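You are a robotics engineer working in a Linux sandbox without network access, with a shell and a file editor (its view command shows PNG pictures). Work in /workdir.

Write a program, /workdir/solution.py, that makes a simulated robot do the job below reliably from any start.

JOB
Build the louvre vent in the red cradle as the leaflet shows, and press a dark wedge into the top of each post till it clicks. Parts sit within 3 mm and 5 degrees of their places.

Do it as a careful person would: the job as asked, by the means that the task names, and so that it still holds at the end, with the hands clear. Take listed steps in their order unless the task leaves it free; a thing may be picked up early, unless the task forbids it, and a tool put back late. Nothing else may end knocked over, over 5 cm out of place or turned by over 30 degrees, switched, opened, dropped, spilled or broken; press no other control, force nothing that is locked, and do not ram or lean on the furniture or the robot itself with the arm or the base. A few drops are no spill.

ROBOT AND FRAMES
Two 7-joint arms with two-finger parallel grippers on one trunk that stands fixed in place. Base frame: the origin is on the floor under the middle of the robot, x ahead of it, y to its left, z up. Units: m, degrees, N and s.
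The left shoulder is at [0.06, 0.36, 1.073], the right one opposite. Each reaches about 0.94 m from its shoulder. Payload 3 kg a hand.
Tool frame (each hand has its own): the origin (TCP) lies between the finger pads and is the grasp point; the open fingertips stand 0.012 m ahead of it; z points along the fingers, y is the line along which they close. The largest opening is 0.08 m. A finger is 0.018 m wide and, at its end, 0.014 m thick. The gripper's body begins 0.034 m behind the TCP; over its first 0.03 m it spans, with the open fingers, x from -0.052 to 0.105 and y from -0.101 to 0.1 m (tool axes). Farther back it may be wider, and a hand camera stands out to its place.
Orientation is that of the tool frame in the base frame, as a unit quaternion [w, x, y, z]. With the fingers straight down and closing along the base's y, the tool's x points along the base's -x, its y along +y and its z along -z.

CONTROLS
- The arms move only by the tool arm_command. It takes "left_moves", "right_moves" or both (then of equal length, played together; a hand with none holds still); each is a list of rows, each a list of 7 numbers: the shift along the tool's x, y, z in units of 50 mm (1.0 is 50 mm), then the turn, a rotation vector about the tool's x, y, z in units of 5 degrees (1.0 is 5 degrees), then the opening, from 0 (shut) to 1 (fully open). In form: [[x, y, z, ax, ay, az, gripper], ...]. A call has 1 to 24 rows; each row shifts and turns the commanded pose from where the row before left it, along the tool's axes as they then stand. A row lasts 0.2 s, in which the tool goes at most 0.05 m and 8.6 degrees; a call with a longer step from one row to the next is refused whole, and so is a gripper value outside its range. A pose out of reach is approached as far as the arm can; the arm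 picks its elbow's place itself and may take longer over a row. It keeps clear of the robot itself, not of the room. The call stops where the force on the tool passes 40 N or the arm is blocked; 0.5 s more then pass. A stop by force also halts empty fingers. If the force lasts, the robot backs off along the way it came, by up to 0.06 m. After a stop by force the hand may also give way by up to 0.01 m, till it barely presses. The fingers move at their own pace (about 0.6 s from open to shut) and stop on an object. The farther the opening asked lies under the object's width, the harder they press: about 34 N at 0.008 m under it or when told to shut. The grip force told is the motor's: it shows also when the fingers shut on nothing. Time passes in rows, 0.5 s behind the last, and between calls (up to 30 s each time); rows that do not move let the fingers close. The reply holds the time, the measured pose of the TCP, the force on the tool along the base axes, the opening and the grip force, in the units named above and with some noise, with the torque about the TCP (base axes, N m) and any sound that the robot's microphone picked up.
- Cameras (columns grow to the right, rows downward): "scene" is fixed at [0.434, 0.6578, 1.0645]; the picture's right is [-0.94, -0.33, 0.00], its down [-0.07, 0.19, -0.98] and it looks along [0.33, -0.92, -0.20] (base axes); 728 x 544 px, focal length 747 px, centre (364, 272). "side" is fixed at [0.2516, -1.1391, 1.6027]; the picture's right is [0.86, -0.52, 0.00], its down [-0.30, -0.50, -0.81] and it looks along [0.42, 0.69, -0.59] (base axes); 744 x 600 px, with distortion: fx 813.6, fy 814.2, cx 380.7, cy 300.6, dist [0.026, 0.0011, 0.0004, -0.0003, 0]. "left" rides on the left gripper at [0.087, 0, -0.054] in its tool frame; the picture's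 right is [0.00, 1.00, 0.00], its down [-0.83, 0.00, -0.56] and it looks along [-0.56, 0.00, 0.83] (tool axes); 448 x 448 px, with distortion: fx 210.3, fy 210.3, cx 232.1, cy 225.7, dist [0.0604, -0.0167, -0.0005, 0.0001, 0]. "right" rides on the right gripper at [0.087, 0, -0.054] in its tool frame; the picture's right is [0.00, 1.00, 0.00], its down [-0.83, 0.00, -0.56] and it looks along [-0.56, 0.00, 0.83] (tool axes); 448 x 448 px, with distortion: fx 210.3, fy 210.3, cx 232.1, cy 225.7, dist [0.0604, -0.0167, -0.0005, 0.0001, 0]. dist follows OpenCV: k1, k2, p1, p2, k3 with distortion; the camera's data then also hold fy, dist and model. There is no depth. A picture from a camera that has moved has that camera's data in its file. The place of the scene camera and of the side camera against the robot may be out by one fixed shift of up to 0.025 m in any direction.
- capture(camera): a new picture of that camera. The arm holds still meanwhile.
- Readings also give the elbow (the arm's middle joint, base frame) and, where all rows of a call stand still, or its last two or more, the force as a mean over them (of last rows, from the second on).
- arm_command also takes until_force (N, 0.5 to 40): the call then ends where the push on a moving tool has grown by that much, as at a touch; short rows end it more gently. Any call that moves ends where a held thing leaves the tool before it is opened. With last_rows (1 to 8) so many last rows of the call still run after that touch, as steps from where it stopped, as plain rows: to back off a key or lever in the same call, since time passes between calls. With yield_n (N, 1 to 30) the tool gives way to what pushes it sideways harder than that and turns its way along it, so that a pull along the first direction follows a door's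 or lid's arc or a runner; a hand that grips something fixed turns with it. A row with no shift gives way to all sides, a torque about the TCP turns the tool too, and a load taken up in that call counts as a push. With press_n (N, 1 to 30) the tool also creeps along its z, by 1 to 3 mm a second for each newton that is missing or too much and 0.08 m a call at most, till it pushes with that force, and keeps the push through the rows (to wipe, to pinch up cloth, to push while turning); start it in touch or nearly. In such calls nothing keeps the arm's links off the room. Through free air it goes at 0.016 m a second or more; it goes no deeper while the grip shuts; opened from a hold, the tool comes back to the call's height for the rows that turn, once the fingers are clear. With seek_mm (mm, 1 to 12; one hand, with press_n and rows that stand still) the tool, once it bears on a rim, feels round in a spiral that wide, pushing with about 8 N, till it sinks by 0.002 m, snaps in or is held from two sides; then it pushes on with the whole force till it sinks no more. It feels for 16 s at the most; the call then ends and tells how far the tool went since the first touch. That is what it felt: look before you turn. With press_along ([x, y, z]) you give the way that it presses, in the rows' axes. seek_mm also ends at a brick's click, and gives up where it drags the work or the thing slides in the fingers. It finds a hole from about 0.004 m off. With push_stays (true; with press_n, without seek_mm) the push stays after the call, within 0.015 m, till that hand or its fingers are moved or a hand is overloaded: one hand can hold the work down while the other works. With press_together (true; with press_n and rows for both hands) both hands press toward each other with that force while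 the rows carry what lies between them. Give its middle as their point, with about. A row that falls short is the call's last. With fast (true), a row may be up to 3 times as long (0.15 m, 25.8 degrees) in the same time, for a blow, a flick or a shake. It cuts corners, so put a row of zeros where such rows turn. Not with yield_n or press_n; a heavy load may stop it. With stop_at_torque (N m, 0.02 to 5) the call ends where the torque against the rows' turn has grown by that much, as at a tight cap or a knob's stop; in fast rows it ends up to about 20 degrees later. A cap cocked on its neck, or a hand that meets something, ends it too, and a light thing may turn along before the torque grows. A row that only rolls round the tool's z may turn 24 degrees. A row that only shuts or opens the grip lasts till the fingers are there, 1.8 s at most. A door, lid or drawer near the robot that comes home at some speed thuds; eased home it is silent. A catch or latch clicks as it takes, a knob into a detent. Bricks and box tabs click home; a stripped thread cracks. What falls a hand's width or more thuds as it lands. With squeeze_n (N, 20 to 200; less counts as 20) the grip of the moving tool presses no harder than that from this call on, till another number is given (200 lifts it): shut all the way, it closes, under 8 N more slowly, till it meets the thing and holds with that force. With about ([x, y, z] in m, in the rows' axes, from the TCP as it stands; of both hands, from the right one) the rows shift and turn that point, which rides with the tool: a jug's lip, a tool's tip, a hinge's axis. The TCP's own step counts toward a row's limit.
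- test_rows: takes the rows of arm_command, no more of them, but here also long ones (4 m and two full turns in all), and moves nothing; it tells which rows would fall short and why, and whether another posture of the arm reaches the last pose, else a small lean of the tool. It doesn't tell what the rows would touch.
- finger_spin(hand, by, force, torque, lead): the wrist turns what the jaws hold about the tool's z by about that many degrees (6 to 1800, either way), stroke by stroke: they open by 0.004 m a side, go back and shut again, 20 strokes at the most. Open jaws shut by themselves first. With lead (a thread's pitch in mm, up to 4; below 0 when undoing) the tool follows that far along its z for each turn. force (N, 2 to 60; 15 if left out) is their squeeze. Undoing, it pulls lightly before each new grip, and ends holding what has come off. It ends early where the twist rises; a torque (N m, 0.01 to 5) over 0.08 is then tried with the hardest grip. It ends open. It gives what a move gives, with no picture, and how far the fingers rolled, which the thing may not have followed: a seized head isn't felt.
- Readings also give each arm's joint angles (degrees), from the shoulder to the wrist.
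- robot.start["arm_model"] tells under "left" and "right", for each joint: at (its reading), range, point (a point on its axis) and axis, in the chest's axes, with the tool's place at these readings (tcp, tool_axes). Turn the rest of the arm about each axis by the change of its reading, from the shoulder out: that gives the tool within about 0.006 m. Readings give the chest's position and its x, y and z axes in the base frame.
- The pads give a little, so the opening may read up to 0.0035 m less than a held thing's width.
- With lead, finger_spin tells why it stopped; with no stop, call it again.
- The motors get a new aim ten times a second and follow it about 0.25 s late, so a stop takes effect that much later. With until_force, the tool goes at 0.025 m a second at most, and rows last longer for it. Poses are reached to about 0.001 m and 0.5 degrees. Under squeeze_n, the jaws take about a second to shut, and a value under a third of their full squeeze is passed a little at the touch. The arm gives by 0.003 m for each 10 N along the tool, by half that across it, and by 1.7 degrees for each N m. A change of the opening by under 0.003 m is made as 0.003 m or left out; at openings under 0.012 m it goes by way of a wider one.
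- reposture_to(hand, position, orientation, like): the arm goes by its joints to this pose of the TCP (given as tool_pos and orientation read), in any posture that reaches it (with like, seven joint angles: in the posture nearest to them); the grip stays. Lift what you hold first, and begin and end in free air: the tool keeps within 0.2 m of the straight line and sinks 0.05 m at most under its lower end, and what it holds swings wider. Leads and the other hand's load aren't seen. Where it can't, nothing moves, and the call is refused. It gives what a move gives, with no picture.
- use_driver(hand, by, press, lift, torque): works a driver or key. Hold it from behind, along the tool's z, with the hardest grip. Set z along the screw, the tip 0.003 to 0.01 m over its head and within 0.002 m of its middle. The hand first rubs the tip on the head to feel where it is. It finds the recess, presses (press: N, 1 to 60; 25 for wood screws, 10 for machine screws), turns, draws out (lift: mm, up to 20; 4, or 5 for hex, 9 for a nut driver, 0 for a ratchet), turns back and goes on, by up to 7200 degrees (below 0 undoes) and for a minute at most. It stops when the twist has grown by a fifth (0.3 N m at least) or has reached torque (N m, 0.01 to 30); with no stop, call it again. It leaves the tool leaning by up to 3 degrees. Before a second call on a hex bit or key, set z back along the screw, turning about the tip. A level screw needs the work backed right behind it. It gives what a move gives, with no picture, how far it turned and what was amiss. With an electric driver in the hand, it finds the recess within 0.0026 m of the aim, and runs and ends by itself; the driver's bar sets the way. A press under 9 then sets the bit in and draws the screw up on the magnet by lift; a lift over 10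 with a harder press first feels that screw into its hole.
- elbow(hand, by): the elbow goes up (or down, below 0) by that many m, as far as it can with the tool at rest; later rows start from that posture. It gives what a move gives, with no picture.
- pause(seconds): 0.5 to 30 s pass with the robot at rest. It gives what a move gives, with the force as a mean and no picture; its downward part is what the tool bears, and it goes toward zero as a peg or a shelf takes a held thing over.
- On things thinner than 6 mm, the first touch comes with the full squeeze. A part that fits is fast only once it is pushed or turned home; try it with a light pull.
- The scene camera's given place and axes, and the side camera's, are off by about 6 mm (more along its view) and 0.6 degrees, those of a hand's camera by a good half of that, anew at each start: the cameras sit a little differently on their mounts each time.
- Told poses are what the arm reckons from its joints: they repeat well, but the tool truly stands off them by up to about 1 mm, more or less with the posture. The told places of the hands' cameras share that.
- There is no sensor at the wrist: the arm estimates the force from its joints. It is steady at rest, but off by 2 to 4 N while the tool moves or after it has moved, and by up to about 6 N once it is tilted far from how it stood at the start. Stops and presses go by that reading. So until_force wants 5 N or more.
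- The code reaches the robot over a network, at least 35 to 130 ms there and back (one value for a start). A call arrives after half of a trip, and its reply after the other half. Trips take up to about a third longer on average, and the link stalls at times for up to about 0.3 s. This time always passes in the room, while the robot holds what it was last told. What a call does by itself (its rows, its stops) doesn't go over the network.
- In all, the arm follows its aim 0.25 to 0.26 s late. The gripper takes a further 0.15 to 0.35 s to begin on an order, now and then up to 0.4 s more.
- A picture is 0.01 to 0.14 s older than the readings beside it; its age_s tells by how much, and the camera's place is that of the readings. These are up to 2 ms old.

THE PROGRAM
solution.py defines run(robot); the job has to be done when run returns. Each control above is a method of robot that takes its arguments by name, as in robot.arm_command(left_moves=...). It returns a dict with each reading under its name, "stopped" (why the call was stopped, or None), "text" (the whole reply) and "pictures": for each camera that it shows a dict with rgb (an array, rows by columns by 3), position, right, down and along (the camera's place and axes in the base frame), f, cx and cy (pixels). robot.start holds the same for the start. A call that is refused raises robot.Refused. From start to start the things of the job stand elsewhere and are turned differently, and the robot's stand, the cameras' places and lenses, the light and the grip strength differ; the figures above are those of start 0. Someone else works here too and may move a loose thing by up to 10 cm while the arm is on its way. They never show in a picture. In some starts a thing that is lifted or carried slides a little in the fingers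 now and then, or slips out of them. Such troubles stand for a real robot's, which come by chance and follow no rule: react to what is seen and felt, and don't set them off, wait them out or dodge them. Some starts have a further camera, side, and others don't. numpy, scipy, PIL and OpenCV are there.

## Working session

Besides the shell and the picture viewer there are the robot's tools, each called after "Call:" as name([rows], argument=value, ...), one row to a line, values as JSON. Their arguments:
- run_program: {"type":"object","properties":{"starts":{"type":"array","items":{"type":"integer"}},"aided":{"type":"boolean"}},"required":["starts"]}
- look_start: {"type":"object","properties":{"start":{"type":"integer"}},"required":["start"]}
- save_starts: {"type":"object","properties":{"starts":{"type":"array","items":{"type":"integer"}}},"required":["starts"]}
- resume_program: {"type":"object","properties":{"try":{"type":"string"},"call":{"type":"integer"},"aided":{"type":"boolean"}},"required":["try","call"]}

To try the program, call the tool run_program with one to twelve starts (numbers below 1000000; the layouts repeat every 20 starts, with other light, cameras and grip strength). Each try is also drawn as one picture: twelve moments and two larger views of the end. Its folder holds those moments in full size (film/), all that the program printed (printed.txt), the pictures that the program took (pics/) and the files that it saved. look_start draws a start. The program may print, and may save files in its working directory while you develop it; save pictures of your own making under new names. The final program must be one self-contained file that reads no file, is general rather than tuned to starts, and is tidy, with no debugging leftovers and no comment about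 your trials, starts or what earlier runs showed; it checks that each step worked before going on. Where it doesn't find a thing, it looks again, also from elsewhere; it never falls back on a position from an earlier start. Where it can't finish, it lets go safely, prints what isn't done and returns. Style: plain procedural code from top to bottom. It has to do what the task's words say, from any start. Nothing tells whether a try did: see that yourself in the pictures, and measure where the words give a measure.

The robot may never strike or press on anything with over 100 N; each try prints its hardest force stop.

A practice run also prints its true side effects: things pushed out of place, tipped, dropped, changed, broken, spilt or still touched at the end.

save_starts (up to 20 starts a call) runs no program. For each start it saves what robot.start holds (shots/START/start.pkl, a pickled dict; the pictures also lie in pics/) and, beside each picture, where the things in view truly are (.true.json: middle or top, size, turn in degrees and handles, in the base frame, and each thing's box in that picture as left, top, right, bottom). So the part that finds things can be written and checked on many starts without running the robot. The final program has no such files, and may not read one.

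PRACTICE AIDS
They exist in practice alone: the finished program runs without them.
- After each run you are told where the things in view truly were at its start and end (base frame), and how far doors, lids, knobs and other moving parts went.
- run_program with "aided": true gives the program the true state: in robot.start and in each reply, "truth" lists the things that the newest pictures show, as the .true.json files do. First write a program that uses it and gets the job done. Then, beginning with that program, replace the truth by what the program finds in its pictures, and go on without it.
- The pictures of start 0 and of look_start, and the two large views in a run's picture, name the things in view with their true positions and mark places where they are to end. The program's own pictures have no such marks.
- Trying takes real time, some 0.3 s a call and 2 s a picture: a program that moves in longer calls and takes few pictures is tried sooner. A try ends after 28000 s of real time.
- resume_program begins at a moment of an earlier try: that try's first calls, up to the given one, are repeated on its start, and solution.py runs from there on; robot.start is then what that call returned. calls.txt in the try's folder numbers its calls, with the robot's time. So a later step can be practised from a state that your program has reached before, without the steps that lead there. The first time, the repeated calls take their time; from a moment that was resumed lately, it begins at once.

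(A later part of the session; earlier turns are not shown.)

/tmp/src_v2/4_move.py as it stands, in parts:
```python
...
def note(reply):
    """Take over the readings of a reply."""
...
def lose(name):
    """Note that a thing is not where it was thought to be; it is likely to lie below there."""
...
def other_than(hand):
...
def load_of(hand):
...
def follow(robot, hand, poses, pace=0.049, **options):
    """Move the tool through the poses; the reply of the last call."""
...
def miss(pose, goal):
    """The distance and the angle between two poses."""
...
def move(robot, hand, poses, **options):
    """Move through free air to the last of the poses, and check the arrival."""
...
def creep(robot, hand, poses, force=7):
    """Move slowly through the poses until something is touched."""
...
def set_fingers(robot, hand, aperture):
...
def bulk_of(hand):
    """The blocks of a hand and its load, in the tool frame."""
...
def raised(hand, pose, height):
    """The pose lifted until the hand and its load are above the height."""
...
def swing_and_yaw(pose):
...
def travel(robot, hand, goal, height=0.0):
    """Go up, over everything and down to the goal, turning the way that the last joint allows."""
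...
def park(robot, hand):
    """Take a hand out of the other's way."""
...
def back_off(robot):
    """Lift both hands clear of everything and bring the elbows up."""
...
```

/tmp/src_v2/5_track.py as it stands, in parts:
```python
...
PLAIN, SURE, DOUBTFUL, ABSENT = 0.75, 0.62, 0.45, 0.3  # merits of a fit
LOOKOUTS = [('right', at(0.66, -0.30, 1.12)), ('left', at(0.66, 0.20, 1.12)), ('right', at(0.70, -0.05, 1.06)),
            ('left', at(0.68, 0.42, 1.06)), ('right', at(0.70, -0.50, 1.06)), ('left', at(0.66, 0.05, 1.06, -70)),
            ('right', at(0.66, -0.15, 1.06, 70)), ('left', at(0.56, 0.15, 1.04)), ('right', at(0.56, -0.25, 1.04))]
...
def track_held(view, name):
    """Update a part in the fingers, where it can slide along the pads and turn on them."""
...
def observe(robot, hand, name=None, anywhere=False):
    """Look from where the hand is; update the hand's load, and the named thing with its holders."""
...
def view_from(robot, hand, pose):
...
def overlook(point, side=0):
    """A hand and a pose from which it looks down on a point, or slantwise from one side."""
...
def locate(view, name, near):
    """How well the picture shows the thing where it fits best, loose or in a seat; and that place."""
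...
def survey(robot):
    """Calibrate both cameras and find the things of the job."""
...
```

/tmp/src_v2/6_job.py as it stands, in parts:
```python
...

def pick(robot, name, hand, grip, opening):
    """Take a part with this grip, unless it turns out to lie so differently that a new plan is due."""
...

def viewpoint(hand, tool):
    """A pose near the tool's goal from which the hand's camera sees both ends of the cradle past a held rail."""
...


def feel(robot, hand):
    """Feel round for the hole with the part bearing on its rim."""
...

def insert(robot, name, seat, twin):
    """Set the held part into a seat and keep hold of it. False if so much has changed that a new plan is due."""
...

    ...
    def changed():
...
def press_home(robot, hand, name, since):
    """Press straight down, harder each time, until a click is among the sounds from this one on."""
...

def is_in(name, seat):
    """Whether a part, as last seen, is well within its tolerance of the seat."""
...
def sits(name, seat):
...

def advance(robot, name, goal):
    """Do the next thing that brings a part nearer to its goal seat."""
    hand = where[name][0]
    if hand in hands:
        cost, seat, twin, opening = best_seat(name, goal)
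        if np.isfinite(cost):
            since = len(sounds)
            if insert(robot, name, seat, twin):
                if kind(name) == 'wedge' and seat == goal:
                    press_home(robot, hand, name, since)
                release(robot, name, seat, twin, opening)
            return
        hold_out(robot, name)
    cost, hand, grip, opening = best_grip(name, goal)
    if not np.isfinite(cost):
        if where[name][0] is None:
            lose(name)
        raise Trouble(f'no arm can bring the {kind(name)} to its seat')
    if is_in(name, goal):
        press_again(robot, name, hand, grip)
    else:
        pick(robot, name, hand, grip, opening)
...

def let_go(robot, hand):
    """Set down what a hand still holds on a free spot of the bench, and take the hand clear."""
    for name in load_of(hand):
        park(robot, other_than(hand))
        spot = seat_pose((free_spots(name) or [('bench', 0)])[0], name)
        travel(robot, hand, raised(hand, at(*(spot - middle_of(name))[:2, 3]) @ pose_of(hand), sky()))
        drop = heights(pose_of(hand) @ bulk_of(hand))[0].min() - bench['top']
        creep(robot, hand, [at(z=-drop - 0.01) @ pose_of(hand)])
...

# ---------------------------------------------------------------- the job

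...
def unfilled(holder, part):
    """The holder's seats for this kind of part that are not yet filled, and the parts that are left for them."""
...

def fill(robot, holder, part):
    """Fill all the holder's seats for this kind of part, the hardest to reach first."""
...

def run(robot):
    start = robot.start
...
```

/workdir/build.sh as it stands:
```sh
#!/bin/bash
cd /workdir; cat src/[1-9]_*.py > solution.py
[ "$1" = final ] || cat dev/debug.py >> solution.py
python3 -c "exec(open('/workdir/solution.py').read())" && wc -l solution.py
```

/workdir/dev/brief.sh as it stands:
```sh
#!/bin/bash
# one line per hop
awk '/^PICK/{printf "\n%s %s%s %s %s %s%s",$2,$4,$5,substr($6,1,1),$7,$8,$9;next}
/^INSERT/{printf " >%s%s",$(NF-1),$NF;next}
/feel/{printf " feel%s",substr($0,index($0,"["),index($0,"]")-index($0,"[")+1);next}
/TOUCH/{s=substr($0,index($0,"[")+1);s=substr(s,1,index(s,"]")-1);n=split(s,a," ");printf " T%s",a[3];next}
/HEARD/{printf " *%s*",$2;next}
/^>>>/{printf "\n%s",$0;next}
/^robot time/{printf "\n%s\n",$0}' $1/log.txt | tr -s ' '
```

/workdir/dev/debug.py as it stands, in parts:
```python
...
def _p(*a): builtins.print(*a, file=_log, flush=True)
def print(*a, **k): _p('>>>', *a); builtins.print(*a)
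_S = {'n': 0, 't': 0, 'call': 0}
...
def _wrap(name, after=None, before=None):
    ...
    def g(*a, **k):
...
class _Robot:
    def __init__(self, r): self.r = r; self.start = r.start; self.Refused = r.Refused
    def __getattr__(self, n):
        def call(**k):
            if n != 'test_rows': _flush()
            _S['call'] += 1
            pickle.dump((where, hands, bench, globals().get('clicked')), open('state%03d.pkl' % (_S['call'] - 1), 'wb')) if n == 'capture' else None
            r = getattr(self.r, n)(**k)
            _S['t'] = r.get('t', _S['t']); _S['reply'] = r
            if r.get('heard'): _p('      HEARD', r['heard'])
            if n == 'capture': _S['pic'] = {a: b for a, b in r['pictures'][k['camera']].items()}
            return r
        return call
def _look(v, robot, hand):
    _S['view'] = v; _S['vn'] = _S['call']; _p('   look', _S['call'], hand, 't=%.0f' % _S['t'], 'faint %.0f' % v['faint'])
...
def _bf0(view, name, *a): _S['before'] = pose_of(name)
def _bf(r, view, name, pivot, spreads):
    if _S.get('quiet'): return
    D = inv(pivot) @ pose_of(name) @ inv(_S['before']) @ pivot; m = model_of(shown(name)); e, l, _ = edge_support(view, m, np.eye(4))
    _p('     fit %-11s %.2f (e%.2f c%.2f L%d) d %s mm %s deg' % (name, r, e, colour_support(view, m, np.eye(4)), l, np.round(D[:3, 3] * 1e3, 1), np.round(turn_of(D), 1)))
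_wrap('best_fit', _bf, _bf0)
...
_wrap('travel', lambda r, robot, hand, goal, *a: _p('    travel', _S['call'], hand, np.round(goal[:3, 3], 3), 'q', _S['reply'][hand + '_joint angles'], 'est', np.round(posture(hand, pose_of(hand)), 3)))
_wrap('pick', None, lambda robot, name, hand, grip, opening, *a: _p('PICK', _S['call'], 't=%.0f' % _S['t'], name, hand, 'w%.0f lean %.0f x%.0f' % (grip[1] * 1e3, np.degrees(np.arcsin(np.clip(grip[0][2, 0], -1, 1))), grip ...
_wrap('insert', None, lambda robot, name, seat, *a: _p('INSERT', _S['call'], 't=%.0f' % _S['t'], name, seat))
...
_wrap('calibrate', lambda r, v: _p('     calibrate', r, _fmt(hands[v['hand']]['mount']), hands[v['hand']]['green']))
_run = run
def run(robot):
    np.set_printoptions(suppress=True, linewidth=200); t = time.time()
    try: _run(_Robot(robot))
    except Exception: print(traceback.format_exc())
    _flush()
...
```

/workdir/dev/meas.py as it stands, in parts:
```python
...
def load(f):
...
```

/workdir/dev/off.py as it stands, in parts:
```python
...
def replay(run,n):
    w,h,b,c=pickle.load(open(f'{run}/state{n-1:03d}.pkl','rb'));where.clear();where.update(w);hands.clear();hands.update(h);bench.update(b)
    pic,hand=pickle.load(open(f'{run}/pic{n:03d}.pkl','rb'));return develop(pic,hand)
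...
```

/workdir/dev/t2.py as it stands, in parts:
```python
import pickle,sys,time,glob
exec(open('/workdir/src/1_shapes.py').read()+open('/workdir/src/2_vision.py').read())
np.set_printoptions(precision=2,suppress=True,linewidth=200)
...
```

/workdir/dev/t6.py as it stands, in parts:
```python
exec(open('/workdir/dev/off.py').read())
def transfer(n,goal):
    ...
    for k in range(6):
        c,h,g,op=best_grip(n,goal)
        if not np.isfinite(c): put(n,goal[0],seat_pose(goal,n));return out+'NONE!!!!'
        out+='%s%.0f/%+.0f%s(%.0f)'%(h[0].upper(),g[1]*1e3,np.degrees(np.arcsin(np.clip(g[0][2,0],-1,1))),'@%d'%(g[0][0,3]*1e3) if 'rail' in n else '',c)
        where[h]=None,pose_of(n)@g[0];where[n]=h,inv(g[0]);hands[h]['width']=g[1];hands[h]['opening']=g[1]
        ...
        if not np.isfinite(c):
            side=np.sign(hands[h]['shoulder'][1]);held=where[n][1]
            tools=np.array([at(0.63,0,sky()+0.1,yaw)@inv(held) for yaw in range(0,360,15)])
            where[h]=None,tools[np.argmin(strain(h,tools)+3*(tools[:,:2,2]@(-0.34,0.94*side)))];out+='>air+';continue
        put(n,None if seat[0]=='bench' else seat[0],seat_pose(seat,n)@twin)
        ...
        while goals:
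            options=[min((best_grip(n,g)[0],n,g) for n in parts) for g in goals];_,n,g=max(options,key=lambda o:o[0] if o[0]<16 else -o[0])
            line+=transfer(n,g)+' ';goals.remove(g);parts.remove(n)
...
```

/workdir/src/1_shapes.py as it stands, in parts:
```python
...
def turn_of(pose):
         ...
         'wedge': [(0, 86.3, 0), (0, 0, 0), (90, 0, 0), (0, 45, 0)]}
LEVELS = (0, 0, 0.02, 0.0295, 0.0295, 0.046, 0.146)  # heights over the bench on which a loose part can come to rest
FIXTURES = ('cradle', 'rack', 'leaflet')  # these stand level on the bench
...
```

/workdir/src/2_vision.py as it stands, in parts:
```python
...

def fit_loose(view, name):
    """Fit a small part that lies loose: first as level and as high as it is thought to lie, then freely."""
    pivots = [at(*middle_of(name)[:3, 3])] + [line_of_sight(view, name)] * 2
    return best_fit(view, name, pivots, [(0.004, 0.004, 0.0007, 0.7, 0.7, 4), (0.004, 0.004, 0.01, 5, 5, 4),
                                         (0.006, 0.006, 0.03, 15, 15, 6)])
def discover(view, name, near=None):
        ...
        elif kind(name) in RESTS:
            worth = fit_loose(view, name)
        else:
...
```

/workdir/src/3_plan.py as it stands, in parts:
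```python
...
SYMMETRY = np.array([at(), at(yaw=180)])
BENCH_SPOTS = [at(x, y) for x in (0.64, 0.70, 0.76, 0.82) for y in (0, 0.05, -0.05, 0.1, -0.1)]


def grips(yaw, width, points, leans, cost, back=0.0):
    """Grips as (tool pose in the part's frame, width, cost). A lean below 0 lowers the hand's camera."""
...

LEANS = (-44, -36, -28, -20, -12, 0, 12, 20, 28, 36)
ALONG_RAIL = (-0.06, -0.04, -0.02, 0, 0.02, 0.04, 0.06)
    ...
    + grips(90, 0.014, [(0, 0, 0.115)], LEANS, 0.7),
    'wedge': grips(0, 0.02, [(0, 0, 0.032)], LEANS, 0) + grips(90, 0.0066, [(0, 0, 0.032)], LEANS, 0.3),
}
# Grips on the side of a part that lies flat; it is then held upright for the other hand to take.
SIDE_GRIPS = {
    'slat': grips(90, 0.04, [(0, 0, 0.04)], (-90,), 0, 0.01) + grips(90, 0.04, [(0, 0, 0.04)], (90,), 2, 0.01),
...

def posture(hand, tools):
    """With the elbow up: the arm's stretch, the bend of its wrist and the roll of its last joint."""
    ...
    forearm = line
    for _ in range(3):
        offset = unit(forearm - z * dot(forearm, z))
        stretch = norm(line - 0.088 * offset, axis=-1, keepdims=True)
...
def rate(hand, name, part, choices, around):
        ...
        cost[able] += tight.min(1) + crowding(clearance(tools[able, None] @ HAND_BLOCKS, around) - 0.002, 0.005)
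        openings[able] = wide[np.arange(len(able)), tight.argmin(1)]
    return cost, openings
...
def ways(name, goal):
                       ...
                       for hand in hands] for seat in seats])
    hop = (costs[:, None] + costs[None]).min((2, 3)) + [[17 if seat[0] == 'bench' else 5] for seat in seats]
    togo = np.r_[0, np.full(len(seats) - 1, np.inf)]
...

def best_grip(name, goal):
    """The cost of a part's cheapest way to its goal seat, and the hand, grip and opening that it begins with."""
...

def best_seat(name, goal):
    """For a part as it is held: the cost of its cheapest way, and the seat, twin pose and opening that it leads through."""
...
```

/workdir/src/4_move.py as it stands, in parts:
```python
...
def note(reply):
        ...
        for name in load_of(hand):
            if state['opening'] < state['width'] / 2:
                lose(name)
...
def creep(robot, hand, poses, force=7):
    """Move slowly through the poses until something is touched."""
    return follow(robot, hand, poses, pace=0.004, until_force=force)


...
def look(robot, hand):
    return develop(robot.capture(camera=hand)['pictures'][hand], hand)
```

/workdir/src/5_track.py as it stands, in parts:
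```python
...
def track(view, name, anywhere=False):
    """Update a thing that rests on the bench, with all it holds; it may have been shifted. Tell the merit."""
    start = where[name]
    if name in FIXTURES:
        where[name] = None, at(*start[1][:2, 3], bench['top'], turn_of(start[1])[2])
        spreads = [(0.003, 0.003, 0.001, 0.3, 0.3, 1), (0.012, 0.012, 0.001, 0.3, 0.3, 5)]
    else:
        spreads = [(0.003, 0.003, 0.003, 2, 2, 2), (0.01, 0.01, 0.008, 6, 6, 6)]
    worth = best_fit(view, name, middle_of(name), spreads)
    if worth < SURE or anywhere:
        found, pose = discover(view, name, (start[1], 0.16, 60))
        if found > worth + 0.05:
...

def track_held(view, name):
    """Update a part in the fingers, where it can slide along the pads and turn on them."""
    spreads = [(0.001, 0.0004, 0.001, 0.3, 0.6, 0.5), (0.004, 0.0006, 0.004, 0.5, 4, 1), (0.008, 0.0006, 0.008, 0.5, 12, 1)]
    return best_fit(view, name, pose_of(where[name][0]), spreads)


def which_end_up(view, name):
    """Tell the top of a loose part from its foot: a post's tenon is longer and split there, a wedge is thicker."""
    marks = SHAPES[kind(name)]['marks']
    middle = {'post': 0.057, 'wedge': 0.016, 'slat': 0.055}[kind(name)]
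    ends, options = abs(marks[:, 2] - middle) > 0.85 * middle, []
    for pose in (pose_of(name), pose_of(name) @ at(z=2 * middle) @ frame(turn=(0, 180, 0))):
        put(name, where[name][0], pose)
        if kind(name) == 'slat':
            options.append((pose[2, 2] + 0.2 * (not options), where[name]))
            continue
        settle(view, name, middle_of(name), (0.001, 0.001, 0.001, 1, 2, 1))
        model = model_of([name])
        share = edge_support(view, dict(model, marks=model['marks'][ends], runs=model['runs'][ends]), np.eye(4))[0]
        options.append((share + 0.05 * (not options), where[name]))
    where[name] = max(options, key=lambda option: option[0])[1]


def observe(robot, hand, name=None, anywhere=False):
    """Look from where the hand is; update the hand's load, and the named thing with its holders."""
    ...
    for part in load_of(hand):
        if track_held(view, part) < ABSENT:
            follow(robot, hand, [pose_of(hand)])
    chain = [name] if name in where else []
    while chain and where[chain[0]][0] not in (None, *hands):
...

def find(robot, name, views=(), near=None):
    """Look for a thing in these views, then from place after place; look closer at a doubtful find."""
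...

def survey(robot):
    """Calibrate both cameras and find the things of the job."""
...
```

```bash
cd /workdir && python3 - <<'E'
p='src/2_vision.py';s=open(p).read()
s=s.replace('''def fit_loose(view, name):
    """Fit a small part that lies loose: first as level and as high as it is thought to lie, then freely."""
    pivots = [at(*middle_of(name)[:3, 3])] + [line_of_sight(view, name)] * 2
''','''def fit_loose(view, name, sighting):
    """Fit a small loose part: as level and as high as it is thought to lie, then freely along a line of sight."""
    pivots = [at(*middle_of(name)[:3, 3])] + [line_of_sight(sighting, name)] * 2
''').replace("worth = fit_loose(view, name)","worth = fit_loose(view, name, view)")
open(p,'w').write(s)

p='src/3_plan.py';s=open(p).read()
old=s[s.index("def grips("):s.index("LEANS = (")]
new='''def grips(yaw, width, points, leans, cost):
    """Grips as (tool pose in the part's frame, width, cost). A lean below 0 lowers the hand's camera."""
    return [(at(*point) @ at(yaw=yaw + flip) @ DOWN @ frame(turn=(0, lean, 0)), width,
             cost + (point[0] / 0.04) ** 2 + (lean / (20 if lean > 0 else 28)) ** 2)
            for point in points for flip in (0, 180) for lean in leans]


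def side_grips(yaw, width, places, leans):
    """Grips across a part, with the fingertips just short of its middle plane."""
    return [(at(z=z, yaw=yaw + flip) @ DOWN @ frame(turn=(0, lean, 0)) @ at(z=-0.013 - 0.009 * abs(np.tan(np.radians(lean - 90)))),
             width, 2 * (lean > 0) + ((abs(lean) - 90) / 20) ** 2 + ((z - places[0]) / 0.025) ** 2)
            for z in places for flip in (0, 180) for lean in leans]


'''
s=s.replace(old,new)
s=s.replace("""    'wedge': grips(0, 0.02, [(0, 0, 0.032)], LEANS, 0) + grips(90, 0.0066, [(0, 0, 0.032)], LEANS, 0.3),""",
"""    'wedge': grips(0, 0.02, [(0, 0, 0.032)], LEANS[:-2], 0) + grips(90, 0.0066, [(0, 0, 0.032)], LEANS, 4),""")
old=s[s.index("SIDE_GRIPS = {"):s.index("def posture(")]
new='''SIDE_LEANS = (-120, -105, -90, -75, -60, 90, 105, 120)
SIDE_GRIPS = {
    'slat': side_grips(90, 0.04, (0.045, 0.03, 0.015), SIDE_LEANS) + side_grips(0, 0.006, (0.045, 0.03, 0.015), SIDE_LEANS),
    'post': side_grips(0, 0.044, (0.05, 0.03), SIDE_LEANS) + side_grips(90, 0.026, (0.05, 0.03), SIDE_LEANS),
    'wedge': side_grips(0, 0.02, (0.008,), SIDE_LEANS),
}


'''
s=s.replace(old,new)
s=s.replace("[[17 if seat[0] == 'bench' else 5] for seat in seats]","[[PRECARIOUS if seat[0] == 'bench' else 5] for seat in seats]")
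s=s.replace("BENCH_SPOTS =","PRECARIOUS = 40  # the cost of standing a part on the bench between two grips\nBENCH_SPOTS =")
old=s[s.index("def best_grip("):s.index("def best_seat(")]
new='''def offering(hand, grip):
    """The cost and the pose of the tool that holds a part upright, in a side grip, for the other hand to take."""
    tools = np.array([at(0.63, 0, sky() + 0.1, yaw) for yaw in range(0, 360, 15)]) @ grip
    cost = strain(hand, tools) + 3 + 3 * tools[:, :2, 2] @ (-0.34, 0.94 * np.sign(hands[hand]['shoulder'][1]))
    return cost.min(), tools[cost.argmin()]


def surroundings(name):
    """All that the fingers must keep clear of when they take a part."""
    giver = where[name][0]
    return np.concatenate([obstacles([name])] + [hand_blocks(hand) for hand in hands if hand == giver])


def best_grip(name, goal):
    """The cost of a part's cheapest way to its goal seat, and the hand and the grip that it begins with."""
    choices, around, giver = self_clear(name, GRIPS[kind(name)]), surroundings(name), where[name][0]
    onward, options = ways(name, goal)[2], []
    ends = [np.eye(4)] + [END_OVER_END['slat']] * (kind(name) == 'slat' and giver is None)
    for (h, hand), end in itertools.product(enumerate(hands), ends):
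        if hand != giver:
            cost = rate(hand, name, pose_of(name) @ end, choices, around)[0] + onward[:, h].min(0)
            options += zip(cost, itertools.repeat(hand), choices, itertools.repeat(end))
        if kind(name) in SIDE_GRIPS and giver is None:
            sides = SIDE_GRIPS[kind(name)]
            cost = rate(hand, name, pose_of(name) @ end, sides, around)[0] + [offering(hand, grip[0])[0] for grip in sides]
            options += zip(cost + 8 + onward[:, 1 - h].min(), itertools.repeat(hand), sides, itertools.repeat(end))
    cost, hand, grip, end = min(options, key=lambda option: option[0])
    where[name] = giver, where[name][1] @ end
    return cost, hand, grip


'''
s=s.replace(old,new)
open(p,'w').write(s)

p='src/1_shapes.py';s=open(p).read()
s=s.replace("LEVELS = (","""END_OVER_END = {part: frame((0, 0, length), (0, 180, 0)) for part, length in (('slat', 0.11), ('post', 0.114), ('wedge', 0.032))}
LEVELS = (""")
open(p,'w').write(s)

p='src/4_move.py';s=open(p).read()
s=s.replace("if state['opening'] < state['width'] / 2:","if state['opening'] < max(state['width'] - 0.005, state['width'] / 2):")
s=s.replace('''    """Move slowly through the poses until something is touched."""
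    return follow(robot, hand, poses, pace=0.004, until_force=force)
''','''    """Move slowly through the poses until something is touched; whether it was."""
    for rest in (poses, poses[-1:], poses[-1:]):
        if follow(robot, hand, rest, pace=0.004, until_force=force)['stopped']:
            return True
        if miss(pose_of(hand), poses[-1])[0] < 0.004:
            break
    return False
''')
s=s.replace("develop(robot.capture(camera=hand)['pictures'][hand], hand)","develop(note(robot.capture(camera=hand))['pictures'][hand], hand)")
open(p,'w').write(s)

p='src/5_track.py';s=open(p).read()
old=s[s.index("    start = where[name]\n    if name in FIXTURES:"):s.index("    if worth < SURE or anywhere:")]
new='''    start = where[name]
    if name in FIXTURES:
        where[name] = None, at(*start[1][:2, 3], bench['top'], turn_of(start[1])[2])
        worth = best_fit(view, name, middle_of(name), [(0.003, 0.003, 0.001, 0.3, 0.3, 1), (0.012, 0.012, 0.001, 0.3, 0.3, 5)])
    elif kind(name) in RESTS:
        worth = fit_loose(view, name, view)
    else:
        worth = best_fit(view, name, middle_of(name), [(0.003, 0.003, 0.003, 2, 2, 2), (0.01, 0.01, 0.008, 6, 6, 6)])
'''
s=s.replace(old,new)
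old=s[s.index("def track_held("):s.index("def observe(")]
new='''def track_held(view, name):
    """Update a part in the fingers, where it can slide along the pads, mostly downward, and turn on them."""
    pivot, give = pose_of(where[name][0]), 3 if kind(name) == 'wedge' else 0.6
    upward = pose_of(name)[:3, 2] @ pivot[:3, :3]
    pivot = pivot @ frame(turn=(0, np.degrees(np.arctan2(upward[0], upward[2])), 0))
    return best_fit(view, name, pivot, [(0.0004, 0.0004, 0.0004, 0.3, give, 0.5), (0.0006, 0.0004, 0.006, 0.3, give, 0.5),
                                        (0.005, 0.0006, 0.006, 0.5, 8, 1)])


def which_end_up(view, name):
    """Tell the top of a loose part from its foot: a post's tenon is longer and split there, a wedge is thicker."""
    marks, middle, options = SHAPES[kind(name)]['marks'], END_OVER_END[kind(name)][2, 3] / 2, []
    ends = abs(marks[:, 2] - middle) > 0.85 * middle
    for pose in (pose_of(name), pose_of(name) @ END_OVER_END[kind(name)]):
        put(name, where[name][0], pose)
        settle(view, name, middle_of(name), (0.001, 0.001, 0.001, 1, 2, 1))
        model = model_of([name])
        share = edge_support(view, dict(model, marks=model['marks'][ends], runs=model['runs'][ends]), np.eye(4))[0]
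        options.append((share + 0.05 * (not options), where[name]))
    where[name] = max(options, key=lambda option: option[0])[1]


'''
s=s.replace(old,new)
s=s.replace('''        if track_held(view, part) < ABSENT:
            follow(robot, hand, [pose_of(hand)])
''','''        track_held(view, part)
''')
old=s[s.index("def find("):s.index("def survey(")]
new='''def confirm(robot, name, first, near):
    """Look at a find from a second place, and tell its merit; a small loose part has to fit both pictures."""
    places = [overlook(middle_of(name)[:2, 3], side) for side in (0, 1, -1)]
    second = view_from(robot, *next(place for place in places if miss(place[1], pose_of(first['hand']))[0] > 0.08))
    if kind(name) not in RESTS or where[name][0] is not None:
        worth, where[name] = locate(second, name, near)
        return worth
    fit_loose(second, name, first)
    settle(first, name, line_of_sight(second, name), (0.0005, 0.0005, 0.002, 1, 1, 0.5))
    views = first, second
    return 0.1 + np.average([merit(view, name) for view in views], weights=[0.01 + sight(view, name) for view in views])


def find(robot, name, views=(), near=None):
    """Look for a thing in these views, then from place after place."""
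    start = where[name]
    lookouts = [] if views else [overlook(pose_of(name)[:2, 3], side) for side in (0, 1, -1)]
    lookouts += LOOKOUTS[len(views):]
    while views or lookouts:
        views = views or [view_from(robot, *lookouts.pop(0))]
        worth, where[name], view = max(((*locate(view, name, near), view) for view in views), key=lambda option: option[0])
        if worth > DOUBTFUL and (worth < PLAIN or kind(name) in RESTS and where[name][0] is None):
            worth = confirm(robot, name, view, near)
        if worth > SURE:
            lost.discard(name)
            return
        where[name], views = start, ()
    raise Trouble(f'the {kind(name)} is not to be found')


'''
s=s.replace(old,new)
open(p,'w').write(s)
E
```

```text
(no output)
```

```bash
cd /workdir && python3 - <<'E'
p='src/5_track.py';s=open(p).read()
s=s.replace('''    places = [overlook(middle_of(name)[:2, 3], side) for side in (0, 1, -1)]
    second = view_from(robot, *next(place for place in places if miss(place[1], pose_of(first['hand']))[0] > 0.08))
''','''    places = [overlook(middle_of(name)[:2, 3], side) for side in (0, 1, -1)]
    apart = [min(0.08, miss(pose @ DOWN @ hands[hand]['eye'], first['camera'])[0]) for hand, pose in places]
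    second = view_from(robot, *places[np.argmax(apart)])
''')
open(p,'w').write(s)

p='src/6_job.py';s=open(p).read()
old=s[s.index("def pick("):s.index("def viewpoint(")]
new='''def pick(robot, name, hand, grip):
    """Take a part with this grip, unless it turns out to lie so differently that a new plan is due."""
    giver = where[name][0] if where[name][0] in hands else None
    height, expected = max(sky(), heights(blocks_of([name]))[1].max() + 0.02), pose_of(name)
    if not giver:
        park(robot, other_than(hand))
    hands[hand]['aperture'] = rate(hand, name, expected, [grip], surroundings(name))[1][0]
    travel(robot, hand, raised(hand, expected @ grip[0], height), height)
    for first in (True, False):
        view = observe(robot, hand, name, anywhere=first)
        if kind(name) in ('post', 'wedge') and where[name][0] in (None, *hands):
            which_end_up(view, name)
        distance, angle = miss(pose_of(name), expected)
        if distance > 0.02 or angle > 15:
            return
        goal = pose_of(name) @ grip[0]
        hover = raised(hand, goal, heights(blocks_of([name]))[1].max() + 0.015)
        if pose_of(hand)[2, 3] - hover[2, 3] < 0.035:
            break
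        move(robot, hand, [at(z=0.03) @ hover, hover])
    if clearance(goal @ bulk_of(hand)[None], surroundings(name))[0] < -0.001:
        setbacks.append((hand, goal))
        return
    move(robot, hand, [at(z=0.03) @ goal])
    dip = 0.009 if grip[0][2, 2] > -0.6 else 0
    if creep(robot, hand, [at(z=0.022) @ goal, at(z=-dip) @ goal], 8) and dip:
        move(robot, hand, [at(z=0.0005) @ pose_of(hand)])
    high, opening = (pose_of(hand) - goal)[2, 3], hands[hand]['aperture']
    if high < 0.005:
        set_fingers(robot, hand, 0)
    if abs(hands[hand]['opening'] - grip[1]) > 0.003:
        set_fingers(robot, hand, opening)
        move(robot, hand, [at(z=0.04) @ pose_of(hand)], pace=0.02)
        setbacks.append((hand, goal))
        raise Trouble(f'the fingers did not get hold of the {kind(name)}')
    goal = at(z=high * (dip > 0)) @ goal
    where[name] = hand, inv(goal) @ pose_of(name)
    hands[hand]['width'] = grip[1]
    if giver:
        set_fingers(robot, giver, hands[giver]['width'] + 0.02)
        move(robot, giver, [pose_of(giver) @ at(z=-0.14)])
    else:
        move(robot, hand, [at(z=0.01) @ goal, at(z=0.03) @ goal], pace=0.02)


def hold_out(robot, name):
    """Hold a part upright from the side, where the other hand can best take it."""
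    hand, held = where[name]
    park(robot, other_than(hand))
    travel(robot, hand, offering(hand, inv(held))[1])
    observe(robot, hand)


def set_down(robot, name):
    """Lay a held part on a free spot of the bench."""
    hand = where[name][0]
    park(robot, other_than(hand))
    spot = seat_pose((free_spots(name) or [('bench', 0)])[0], name)
    tool = at(*pose_of(hand)[:3, 3], swing_and_yaw(pose_of(hand))[1]) @ DOWN
    travel(robot, hand, raised(hand, at(*(spot - tool @ inv(pose_of(hand)) @ middle_of(name))[:2, 3]) @ tool, sky()))
    drop = heights(pose_of(hand) @ bulk_of(hand))[0].min() - bench['top']
    move(robot, hand, [at(z=0.02 - drop) @ pose_of(hand)])
    creep(robot, hand, [at(z=-0.03) @ pose_of(hand)])
    put(name, None, pose_of(name))
    set_fingers(robot, hand, hands[hand]['width'] + 0.02)
    move(robot, hand, [raised(hand, pose_of(hand), sky())], pace=0.025)


'''
s=s.replace(old,new)
old=s[s.index("    for _ in range(3):\n        observe(robot, hand, holder)"):s.index("def is_in(")]
new='''    for aside in (0, 0.001, -0.001):
        observe(robot, hand, holder)
        if changed():
            return False
        since, aim = len(sounds), frame(aside * expected[:3, 1] * (kind(name) == 'wedge'))
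        creep(robot, hand, [aim @ tool(depth + 0.012), aim @ tool(-0.003)])
        if (pose_of(hand) - tool(0))[2, 3] > 0.004 and holder != 'bench':
            feel(robot, hand)
        if holder == 'top rail':
            if (pose_of(hand) - tool(0))[2, 3] < 0.007 and press_home(robot, hand, since):
                clicked.add(name)
                return True
        else:
            observe(robot, hand)
            high = (pose_of(name) - seat_pose(seat, name))[2, 3]
            if high < 0.004 and miss(pose_of(name), seat_pose(seat, name) @ twin)[0] < 0.008:
                return True
        rise = np.clip((tool(depth + 0.022) - pose_of(hand))[2, 3], 0.02, 0.06)
        move(robot, hand, [at(z=rise) @ pose_of(hand)], pace=0.02)
    setbacks.append((hand, tool(0)))
    raise Trouble(f'the {kind(name)} does not go into its seat')


def release(robot, name, seat, twin, opening):
    hand = where[name][0]
    put(name, None if seat[0] == 'bench' else seat[0], seat_pose(seat, name) @ twin)
    set_fingers(robot, hand, opening)
    move(robot, hand, [at(z=0.035) @ pose_of(hand)], pace=0.025)
    observe(robot, hand, name)


'''
s=s.replace(old,new)
s=s.replace('''def insert(''','''def press_home(robot, hand, since):
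    """Press straight down, harder each time; whether a click is among the sounds from this one on."""
    def heard():
        return any('snap' in sound or 'click' in sound for sound in sounds[since:])

    floor = at(z=-0.02) @ pose_of(hand)
    for force in (20, 28, 36):
        if not heard():
            follow(robot, hand, [floor], pace=0.002, until_force=force)
    return heard()


def insert(''')
old=s[s.index("def advance("):s.index("# ---------------------------------------------------------------- the job")]
new='''def advance(robot, name, goal):
    """Do the next thing that brings a part nearer to its goal seat."""
    if where[name][0] in hands:
        cost, seat, twin, opening = best_seat(name, goal)
        if np.isfinite(cost):
            if insert(robot, name, seat, twin):
                release(robot, name, seat, twin, opening)
            return
        if kind(name) in SIDE_GRIPS and inv(where[name][1])[2, 2] > -0.6:
            hold_out(robot, name)
    cost, hand, grip = best_grip(name, goal)
    if np.isfinite(cost):
        return pick(robot, name, hand, grip)
    if where[name][0] in hands:
        set_down(robot, name)
    if where[name][0] is None:
        lose(name)
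    raise Trouble(f'no arm can bring the {kind(name)} to its seat')


'''
s=s.replace(old,new)
old=s[s.index("def fill("):s.index("def run(")]
new='''def next_task(goals, parts):
    """The part and the seat to work on: the seat that is hardest to reach, and a loose part before a racked one."""
    options = [min((best_grip(name, goal)[0] - 30 * (where[name][0] is None), name, goal) for name in parts) for goal in goals]
    return max(options, key=lambda option: option[0] if option[0] < PRECARIOUS else -option[0])[1:]


def fill(robot, holder, part):
    """Fill all the holder's seats for this kind of part, hop by hop, and see that each part sits."""
    task, troubles, shaken = None, 0, False
    for _ in range(80):
        try:
            if shaken:
                shaken = False
                back_off(robot)
            for thing in sorted(lost, key=lambda thing: thing not in FIXTURES):
                find(robot, thing, near=(pose_of(thing), 0.4, 85) if thing in FIXTURES else None)
            goals, parts = unfilled(holder, part)
            if not goals:
                return
            if task is None or task[1] not in goals:
                task = next_task(goals, parts)
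            advance(robot, *task)
        except Trouble as trouble:
            print(trouble)
            troubles, shaken = troubles + 1, True
            if not any(load_of(hand) for hand in hands):
                task = None
            if troubles > 10:
                break
    raise Trouble(f'the {part} does not come to sit')


'''
s=s.replace(old,new)
s=s.replace('''        try:
            let_go(robot, hand)
''','''        try:
            for name in load_of(hand):
                set_down(robot, name)
            park(robot, hand)
''')
open(p,'w').write(s)

p='src/3_plan.py';s=open(p).read()
s=s.replace("        openings[able] = wide[np.arange(len(able)), tight.argmin(1)]","        openings[able] = np.minimum(wide[np.arange(len(able)), tight.argmin(1)], 0.08)")
open(p,'w').write(s)

p='dev/debug.py';s=open(p).read()
s=s.replace("""_wrap('pick', None, lambda robot, name, hand, grip, opening, *a: _p('PICK', _S['call'], 't=%.0f' % _S['t'], name, hand, 'w%.0f lean %.0f x%.0f' % (grip[1] * 1e3, np.degrees(np.arcsin(np.clip(grip[0][2, 0], -1, 1))), grip[0][0, 3] * 1e3), 'open %.3f' % opening, _fmt(pose_of(name))))""",
"""_wrap('pick', None, lambda robot, name, hand, grip: _p('PICK', _S['call'], 't=%.0f' % _S['t'], name, hand, 'w%.0f lean %.0f x%.0f' % (grip[1] * 1e3, np.degrees(np.arctan2(grip[0][2, 0], -grip[0][2, 2])), grip[0][0, 3] * 1e3), 'z%.0f' % (grip[0][2, 3] * 1e3), _fmt(pose_of(name))))
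_wrap('confirm', lambda r, *a: _p('     confirm %.2f' % r, _fmt(pose_of(a[1]))))
_wrap('set_down', None, lambda robot, name: _p('SETDOWN', name))""")
s=s.replace("""def _bf(r, view, name, pivot, spreads):
    if _S.get('quiet'): return
""","""def _bf(r, view, name, pivot, spreads):
    if _S.get('quiet'): return
    pivot = np.broadcast_to(pivot, (len(spreads), 4, 4))[0]
""")
s=s.replace("pickle.dump((where, hands, bench, globals().get('clicked')),","pickle.dump((where, hands, bench, clicked, lost),")
s=s.replace("""            if n == 'capture': _S['pic'] = {a: b for a, b in r['pictures'][k['camera']].items()}
""","""            if n == 'capture':
                _S['pic'] = {a: b for a, b in r['pictures'][k['camera']].items()}
                if r.get('truth') is not None: pickle.dump(r['truth'], open('truth%03d.pkl' % _S['call'], 'wb'))
""")
open(p,'w').write(s)
p='dev/off.py';s=open(p).read()
s=s.replace("w,h,b,c=pickle.load(open(f'{run}/state{n-1:03d}.pkl','rb'));","w,h,b,c,*l=pickle.load(open(f'{run}/state{n-1:03d}.pkl','rb'));lost.clear();lost.update(*l);clicked.clear();clicked.update(c);")
open(p,'w').write(s)
p='dev/t6.py';s=open(p).read()
s=s.replace("c,h,g,op=best_grip(n,goal)","c,h,g=best_grip(n,goal)").replace("np.degrees(np.arcsin(np.clip(g[0][2,0],-1,1)))","np.degrees(np.arctan2(g[0][2,0],-g[0][2,2]))")
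s=s.replace("""            side=np.sign(hands[h]['shoulder'][1]);held=where[n][1]
            tools=np.array([at(0.63,0,sky()+0.1,yaw)@inv(held) for yaw in range(0,360,15)])
            where[h]=None,tools[np.argmin(strain(h,tools)+3*(tools[:,:2,2]@(-0.34,0.94*side)))];out+='>air+';continue""","""            where[h]=None,offering(h,g[0])[1];out+='>air+';continue""")
s=s.replace("options=[min((best_grip(n,g)[0],n,g) for n in parts) for g in goals];_,n,g=max(options,key=lambda o:o[0] if o[0]<16 else -o[0])","n,g=next_task(goals,parts)")
open(p,'w').write(s)
E
./build.sh && (python3 dev/t6.py 0 1 2 3 4 5 6 7 8 9 > /tmp/t6a.txt & python3 dev/t6.py 10 11 12 13 14 15 16 17 18 19 > /tmp/t6b.txt; wait; grep -hv '^--' /tmp/t6a.txt /tmp/t6b.txt | cut -c1-330)
```

```text
1479 solution.py
   R44/+0@0(1) | R40/-12(2) R40/-12(5) L6/-12(10)>ra4+R40/-12(1) L40/+36(10) L6/-12(12)>ra4+R40/-12(2) | R22/-12(2) R14/-20(4) | R44/-8@0(1) | R20/-12(2) R20/+0(1) |  7s
   R44/+0@0(1) | R40/+0(1) R40/+12(4) R40/-20(4) R40/+12(4) L40/-20(3) | R44/+0(1) R44/-20(2) | R44/+0@0(1) | R20/+0(1) L20/+0(1) |  6s
   R44/+0@0(1) | R40/-20(2) R40/+20(5) L40/-12(8)>bo4+R40/+0(1) L40/-12(8)>bo4+R40/+0(1) L40/-12(2) | R44/+0(1) L44/+0(1) | R44/+0@0(1) | R20/-12(2) L20/+0(1) |  7s
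   R44/+0@0(1) | L40/-20(9)>bo0+R6/-12(2) R40/-20(4) L40/-20(8)>bo0+R40/+0(1) L6/-20(11)>bo0+R40/+0(1) L40/+12(10)>ra0+L40/-20(2) | L44/-90(12)>air+R44/+20(5) L44/-12(1) | R44/+0@0(1) | R20/-20(3) L20/+0(2) |  7s
   R44/+0@0(1) | R40/-12(2) R40/+20(5) L40/-28(5) L40/-20(2) L40/-12(2) | R44/+0(2) L44/+0(1) | R44/+0@0(1) | R20/-12(2) L20/+0(1) |  5s
   R44/+0@0(1) | R40/-28(4) L40/-20(11)>ra4+R40/-28(4) L40/-12(11)>ra4+R40/-28(4) L40/-12(11)>ra4+R40/-28(4) L40/-12(11)>ra4+R40/-28(4) | L44/+90(16)>air+R22/+28(8) L44/+0(8)>ra1+R44/-12(3) | R44/+0@0(1) | L20/+0(42)>be0+R20/+0(1) L20/+0(48)>be2+R20/-28(7) |  7s
   R44/+0@0(1) | L40/-28(4) L40/-20(3) L40/-12(2) L40/-12(2) L40/+0(1) | R22/+28(9) L44/+0(1) | R44/+0@0(1) | R20/-28(7) L20/+0(1) |  7s
   R44/+0@0(1) | R40/-12(2) R40/+20(6) L40/+0(8)>ra4+R40/-12(2) L40/-28(4) L40/-20(3) | R44/+12(3) L44/-12(1) | R44/-8@0(1) | R20/-12(2) L20/-12(2) |  7s
   R44/+0@0(1) | L6/-44(9) L6/-36(10) L6/-36(10) R40/-28(7) L6/-12(15)>ra4+R40/-28(7) | L44/-90(10)>air+R22/-12(2) R44/-12(2) | R44/-8@-40(4) | L7/-20(11) R20/-36(8) |  7s
   R44/+0@0(1) | L6/-20(4) R40/-28(6) L40/-20(4) L40/+0(1) L40/+0(1) | R44/-12(3) L44/+0(1) | R44/+0@0(1) | R20/-28(8) L20/+0(1) |  6s
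   R44/+0@0(1) | R40/-20(2) R40/+20(7) L40/+0(9)>ra4+R40/-20(3) L40/+0(9)>ra4+R40/-12(3) L40/+0(9)>ra4+R40/-12(3) | L44/-90(10)>air+R22/-12(2) R44/+0(1) | R44/-8@20(2) | R20/-12(2) R20/-20(3) |  8s
   R44/-8@0(2) | L6/-28(6) L40/-20(3) L40/-12(2) L40/+0(1) L40/+0(1) | R14/-28(6) L44/+0(1) | R44/-8@0(1) | L20/+0(1) L20/+0(53)>be4+R7/-28(12) |  5s
   R44/+0@0(1) | R40/+0(1) R40/-12(2) R40/-12(2) R40/-20(4) L40/+0(7)>ra3+R40/-12(1) | L44/-90(10)>air+R44/+0(1) L44/-75(10)>air+R44/+0(1) | R44/+0@0(1) | R20/+0(1) R20/+0(1) |  7s
   R44/+0@0(1) | R40/-20(2) L40/-28(5) L40/-20(2) L40/-12(2) L40/-12(2) | L44/-75(11)>air+R22/-12(3) R44/+0(1) | R44/+0@0(1) | R20/-12(2) L20/-12(2) |  8s
   R44/+0@0(1) | R40/-28(5) R40/+28(7) L40/-28(5) L40/-20(2) L40/-12(2) | R22/+28(9) L44/+0(1) | R44/+0@0(1) | R20/-20(4) L20/+0(1) |  6s
   R44/+0@0(1) | L40/+0(7)>bo4+R40/+0(1) L40/+0(7)>bo4+R40/+0(1) L40/+0(7)>bo4+R40/+0(1) L40/-28(5) L40/+0(2) | L44/-90(9)>air+R44/+0(1) R14/-20(5) | R44/-8@40(3) | L20/+0(1) L20/-12(45)>be3+R20/-12(2) |  7s
   R44/+0@0(1) | R40/-12(1) R40/+12(4) R40/+12(4) R40/-20(4) R40/-28(8) | R22/-20(7) R44/-12(2) | R44/+0@0(1) | R20/-20(2) R20/+0(1) |  7s
   R44/+0@0(2) | R40/-20(3) L40/+0(9)>ra4+R40/-20(3) L40/+0(9)>ra4+R40/-20(3) L40/+0(9)>ra4+R40/-20(3) L40/+0(9)>ra4+R40/-20(3) | L44/-75(10)>air+R44/+0(1) L44/+0(1) | R44/+0@0(1) | R20/-20(3) L20/+0(1) |  7s
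   R44/-8@0(2) | R40/-20(10)>bo1+R6/-20(3) L6/-36(18)>bo0+R40/-36(6) L6/-12(13)>ra4+R40/-20(4) L6/-12(12)>ra4+R40/-20(3) L6/-36(10) | L44/-90(12)>air+R14/-28(6) R44/-12(1) | R44/-8@20(2) | R7/-28(12) L20/-12(2) |  7s
   R44/+0@0(1) | R40/-12(2) R40/+12(4) R40/+20(7) L40/+0(8)>ra4+R40/-12(2) L40/+0(8)>ra4+R40/-12(2) | R44/+0(1) R14/-28(5) | R44/+0@0(1) | R20/+0(1) R20/-12(2) |  7s
```

```bash
cd /workdir && grep -h -- '^--' /tmp/t6a.txt /tmp/t6b.txt | grep -E -- '-- (5|8|11|15|18) '; grep -l "wedge.*bench" runs/*/log.txt; dev/brief.sh runs/009_start25 | tail -8 | cut -c1-200; grep -A60 -m1 "INSERT.*wedge.*bench" runs/009_start25/log.txt | cut -c1-140 | grep -v travel | head -40
```

```text
-- 5 cradle [ 0.81 -0.2 ] -157 rack [0.79 0.18] leaf [ 1.01 -0.18]
-- 8 cradle [ 0.76 -0.16] 71 rack [0.77 0.17] leaf [ 1.01 -0.22]
-- 11 cradle [0.76 0.01] -30 rack [0.72 0.28] leaf [ 0.96 -0.08]
-- 15 cradle [ 0.75 -0.11] -65 rack [0.77 0.22] leaf [ 1.   -0.19]
-- 18 cradle [ 0.84 -0.17] -49 rack [0.77 0.12] leaf [ 1.01 -0.2 ]
runs/009_start25/log.txt
runs/011_start30/log.txt
215 post1 r w44 lean-12 >rail',1) T4.5
231 toprail r w44 lean0 >rail',0) T3.
248 wedge2 l w20 lean0 >('bench',0) T3.1
264 wedge2 r w20 lean0 >rail',1) T6. T23.7 *snap* T18.
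282 wedge1 l w20 lean0 >('bench',2) T4.8
298 wedge1 r w20 lean-28 >rail',0) *snap* T22.4
>>> The vent is built.
robot time 590 real 932 cpu 77 calls 317
INSERT 257 t=484 wedge 2 ('bench', 0)
    follow 261 left err [-0.6  0.3  3.1] [ 0.  -0.1  0. ] F [1.5 0.2 0.2] o 0.0192 TOUCH
    fingers left 0.041999999999999996 -> 0.0422 0.1 [1.5 0.2 0.1]
   look 264 left t=494 faint 18
     fit wedge 2     0.47 (e0.81 c0.20 L213) d [-0.4  0.7  0.8] mm [0.2 0.6 0.1] deg
     discover wedge 2 left 0.00 [0.0000 0.0000 0.0000|0.0 0.0 0.0]
PICK 264 t=494 wedge 2 right w20 lean 0 x0 open 0.042 [0.6395 0.0008 0.7405|0.2 0.6 0.1]
    follow 265 left err [-2.5 -0.3 -2. ] [-0.5  0.1  0. ] F [-0.8 -0.9 -0.7] o 0.0422 
   look 267 right t=501 faint 21
     fit wedge 2     0.76 (e0.84 c0.60 L106) d [ 0.  -0.9  0.2] mm [ 0.3 -0.4  0.1] deg
     discover wedge 2 right 0.00 [0.0000 0.0000 0.0000|0.0 0.0 0.0]
   look 269 right t=504 faint 19
     fit wedge 2     0.51 (e0.92 c0.18 L222) d [-0.2 -0.  -0.6] mm [-0.2 -2.2  0.5] deg
     discover wedge 2 right 0.00 [0.0000 0.0000 0.0000|0.0 0.0 0.0]
    follow 271 right err [ 0.2  0.  -0.8] [ 0.4 -0.1 -0.1] F [ 0.1 -1.2  1. ] o 0.0416 
    fingers right 0 -> 0.0194 32.3 [ 0.3 -0.7  0.3]
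INSERT 273 t=510 wedge 2 ('top rail', 1)
   look 275 right t=512 faint 17
     fit wedge 2     0.61 (e0.80 c0.40 L226) d [ 1.5 -0.6 -1.5] mm [ 0.1 -1.7 -0. ] deg
     fit cradle      0.87 (e0.88 c0.76 L1942) d [-0.1  0.2 -0.9] mm [ 0.  -0.1  0. ] deg
     discover cradle right 0.87 [0.8090 -0.1952 0.7388|-0.1 -0.0 -156.7]
     fit bottom rail 0.25 (e0.70 c0.00 L85) d [-0.1 -0.   0. ] mm [ 0. -0. -0.] deg
     fit top rail    0.85 (e0.86 c0.96 L774) d [ 0.   0.2 -0. ] mm [-0.  -0.1  0. ] deg
    follow 277 right err [ 0. -0.  6.] [-0.2 -0.1  0.2] F [ 0.4 -0.7  2. ] o 0.0194 TOUCH
    follow 278 right err [ 0.4 -0.2 23.7] [-0.1 -0.2  0. ] F [-1.1  0.1  3.3] o 0.0194 TOUCH
      HEARD snap
    follow 279 right err [ 0.4 -0.4 18. ] [ 0.4 -0.3 -0. ] F [-3.9 -0.4  4.5] o 0.0199 TOUCH
    fingers right 0.041999999999999996 -> 0.042 0.1 [1.4 0.2 0.5]
   look 282 right t=527 faint 17
     fit cradle      0.88 (e0.89 c0.77 L2501) d [ 0.   0.2 -0.3] mm [ 0.  -0.1  0. ] deg
     fit bottom rail 0.25 (e0.69 c0.00 L85) d [-0.  0.  0.] mm [-0. -0.  0.] deg
     fit top rail    0.89 (e0.90 c0.97 L1078) d [-0.1  0.1  0. ] mm [ 0.  -0.1  0. ] deg
     fit wedge 2     0.66 (e0.85 c0.43 L146) d [-0.   0.  -0.1] mm [-0.1 -0.2  0. ] deg
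PICK 282 t=527 wedge 1 left w20 lean 0 x0 open 0.042 [0.7552 0.2080 0.7572|0.0 -0.1 -99.4]
    follow 283 right err [0.8 1.4 1.9] [-0.3  0.1  0.2] F [ 0.6  0.1 -0.7] o 0.042 
   look 285 left t=534 faint 16
     fit rack        0.94 (e0.94 c0.94 L1510) d [0.1 0.8 0.4] mm [ 0. -0.  0.] deg
     discover rack left 0.94 [0.7914 0.1765 0.7397|-0.0 -0.0 -99.3]
     fit wedge 1     0.53 (e0.62 c0.57 L71) d [ 0.  -0.   0.1] mm [0.  0.1 0. ] deg
   look 287 left t=536 faint 12
```

```bash
cd /workdir && python3 - <<'E'
p='src/3_plan.py';s=open(p).read()
s=s.replace("""LEANS[:-2], 0) + grips(90, 0.0066, [(0, 0, 0.032)], LEANS, 4),""","""LEANS[:-2], 0) + grips(0, 0.02, [(0, 0, 0.032)], LEANS[-2:], 3)
    + grips(90, 0.0066, [(0, 0, 0.032)], LEANS, 4),""")
open(p,'w').write(s)
p='dev/debug.py';s=open(p).read()
s=s.replace("""            r = getattr(self.r, n)(**k)
""","""            r = self.drop(k) if n == 'arm_command' and _S.get('drop') else None
            if r is None: r = getattr(self.r, n)(**k)
""")
s=s.replace("""    def __getattr__(self, n):
""","""    def drop(self, k):
        hand, left = _S['drop']; rows = k.get(hand + '_moves')
        if rows is None or not load_of(hand): return None
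        if 'until_force' in k or 'press_n' in k: _S['drop'] = None; return None
        if left >= len(rows): _S['drop'] = hand, left - len(rows); return None
        _S['drop'] = None; wide = min(1, (hands[hand]['width'] + .008) / .08)
        r = self.r.arm_command(**{hand + '_moves': rows[:left] + [[0] * 6 + [wide]] * 4})
        r = self.r.arm_command(**{hand + '_moves': [[0] * 7]}); _p('>>> TESTDROP', load_of(hand), r[hand + '_tool_pos'])
        return r
    def __getattr__(self, n):
""",1)
s=s.replace("_run = run\n","""def _arm(r, robot, hand, a):
    if a == 0 and _S.get('picking') and _S['drops'] < MAXDROPS and _S['rng'].random() < DROP.get(kind(_S['picking']), 0):
        _S['drop'] = hand, int(_S['rng'].integers(*DROPROWS)); _S['drops'] += 1
_wrap('set_fingers', _arm)
_wrap('pick', None, lambda robot, name, *a: _S.update(picking=name))
_run = run
""")
s=s.replace("t = time.time()\n    try:","t = time.time()\n    _S.update(drops=0, rng=np.random.default_rng(SEED + int(robot.start['pictures']['left']['rgb'][::50, ::50].sum())))\n    try:")
open(p,'w').write(s)
E
cat > dev/conf.py <<'E'

DROP = {'slat': .15, 'post': .3, 'wedge': .4}; MAXDROPS = 4; DROPROWS = (3, 8); SEED = 0
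E
sed -i 's#cat dev/debug.py >> solution.py#cat dev/conf.py dev/debug.py >> solution.py#' build.sh && ./build.sh; grep -h -B3 "has slipped" runs/0{09,10,11}*/log.txt | grep -v -E "fit |^--" | cut -c1-120 | head -40
```

```text
1498 solution.py
    follow 166 right err [ 0.1 -0.  -0.1] [ 0.  -0.3 -0.1] F [0.  0.2 0. ] o 0.0657 
    fingers right 0 -> 0.0437 28.8 [-0.2  0.4  0. ]
INSERT 168 t=340 top rail ('bottom rail', 0)
>>> the top rail has slipped out of the fingers
    follow 66 right err [-1.1  1.5 -0.9] [ 0.1 -0.1 -0. ] F [-0.9 -0.2 -0.7] o 0.0621 
    follow 67 right err [ 0.7  0.1 -0.8] [ 0.1 -0.1 -0. ] F [-1.3 -1.1  0.6] o 0.0621 
    fingers right 0 -> 0.04 43.6 [-1.2 -1.2  0.5]
>>> the slat has slipped out of the fingers
    follow 144 right err [-0.6  0.2 -0.4] [-0.1 -0.1  0. ] F [-1.  -0.7  0.7] o 0.0621 
    fingers right 0 -> 0.04 43.3 [-1.1 -0.6  0.6]
INSERT 146 t=307 slat 2 ('bottom rail', 0)
>>> the slat has slipped out of the fingers
    fingers right 0 -> 0.019 44.3 [-1.2 -1.3  1. ]
INSERT 166 t=349 wedge 2 ('top rail', 1)
      HEARD thud
>>> the wedge has slipped out of the fingers
    follow 108 right err [-0.3 -0.1 -0.4] [-0.2  0.2  0. ] F [-0.3  0.7  2.1] o 0.0437 
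    fingers right 0 -> 0.0218 37.5 [-0.2  0.9  2.1]
>>> the post has slipped out of the fingers
    follow 49 right err [-0.3 -0.6 -0.7] [ 0.2 -0.1 -0.1] F [-0.6 -0.7  0.9] o 0.0615 
    fingers right 0 -> 0.0399 42.0 [-1.6 -1.6  0.5]
>>> the slat has slipped out of the fingers
    fingers left 0 -> 0.0399 42.1 [-1.6  0.7  0.8]
    follow 125 left err [-0.2  0.   0.1] [-0.1  0.1  0.4] F [-1.  -0.2 -0.3] o 0.03 stopped in row 3 (left hand): the he
>>> the left hand was stopped: stopped in row 3 (left hand): the held thing left the tool; the commanded pose is now the
>>> the slat has slipped out of the fingers
```

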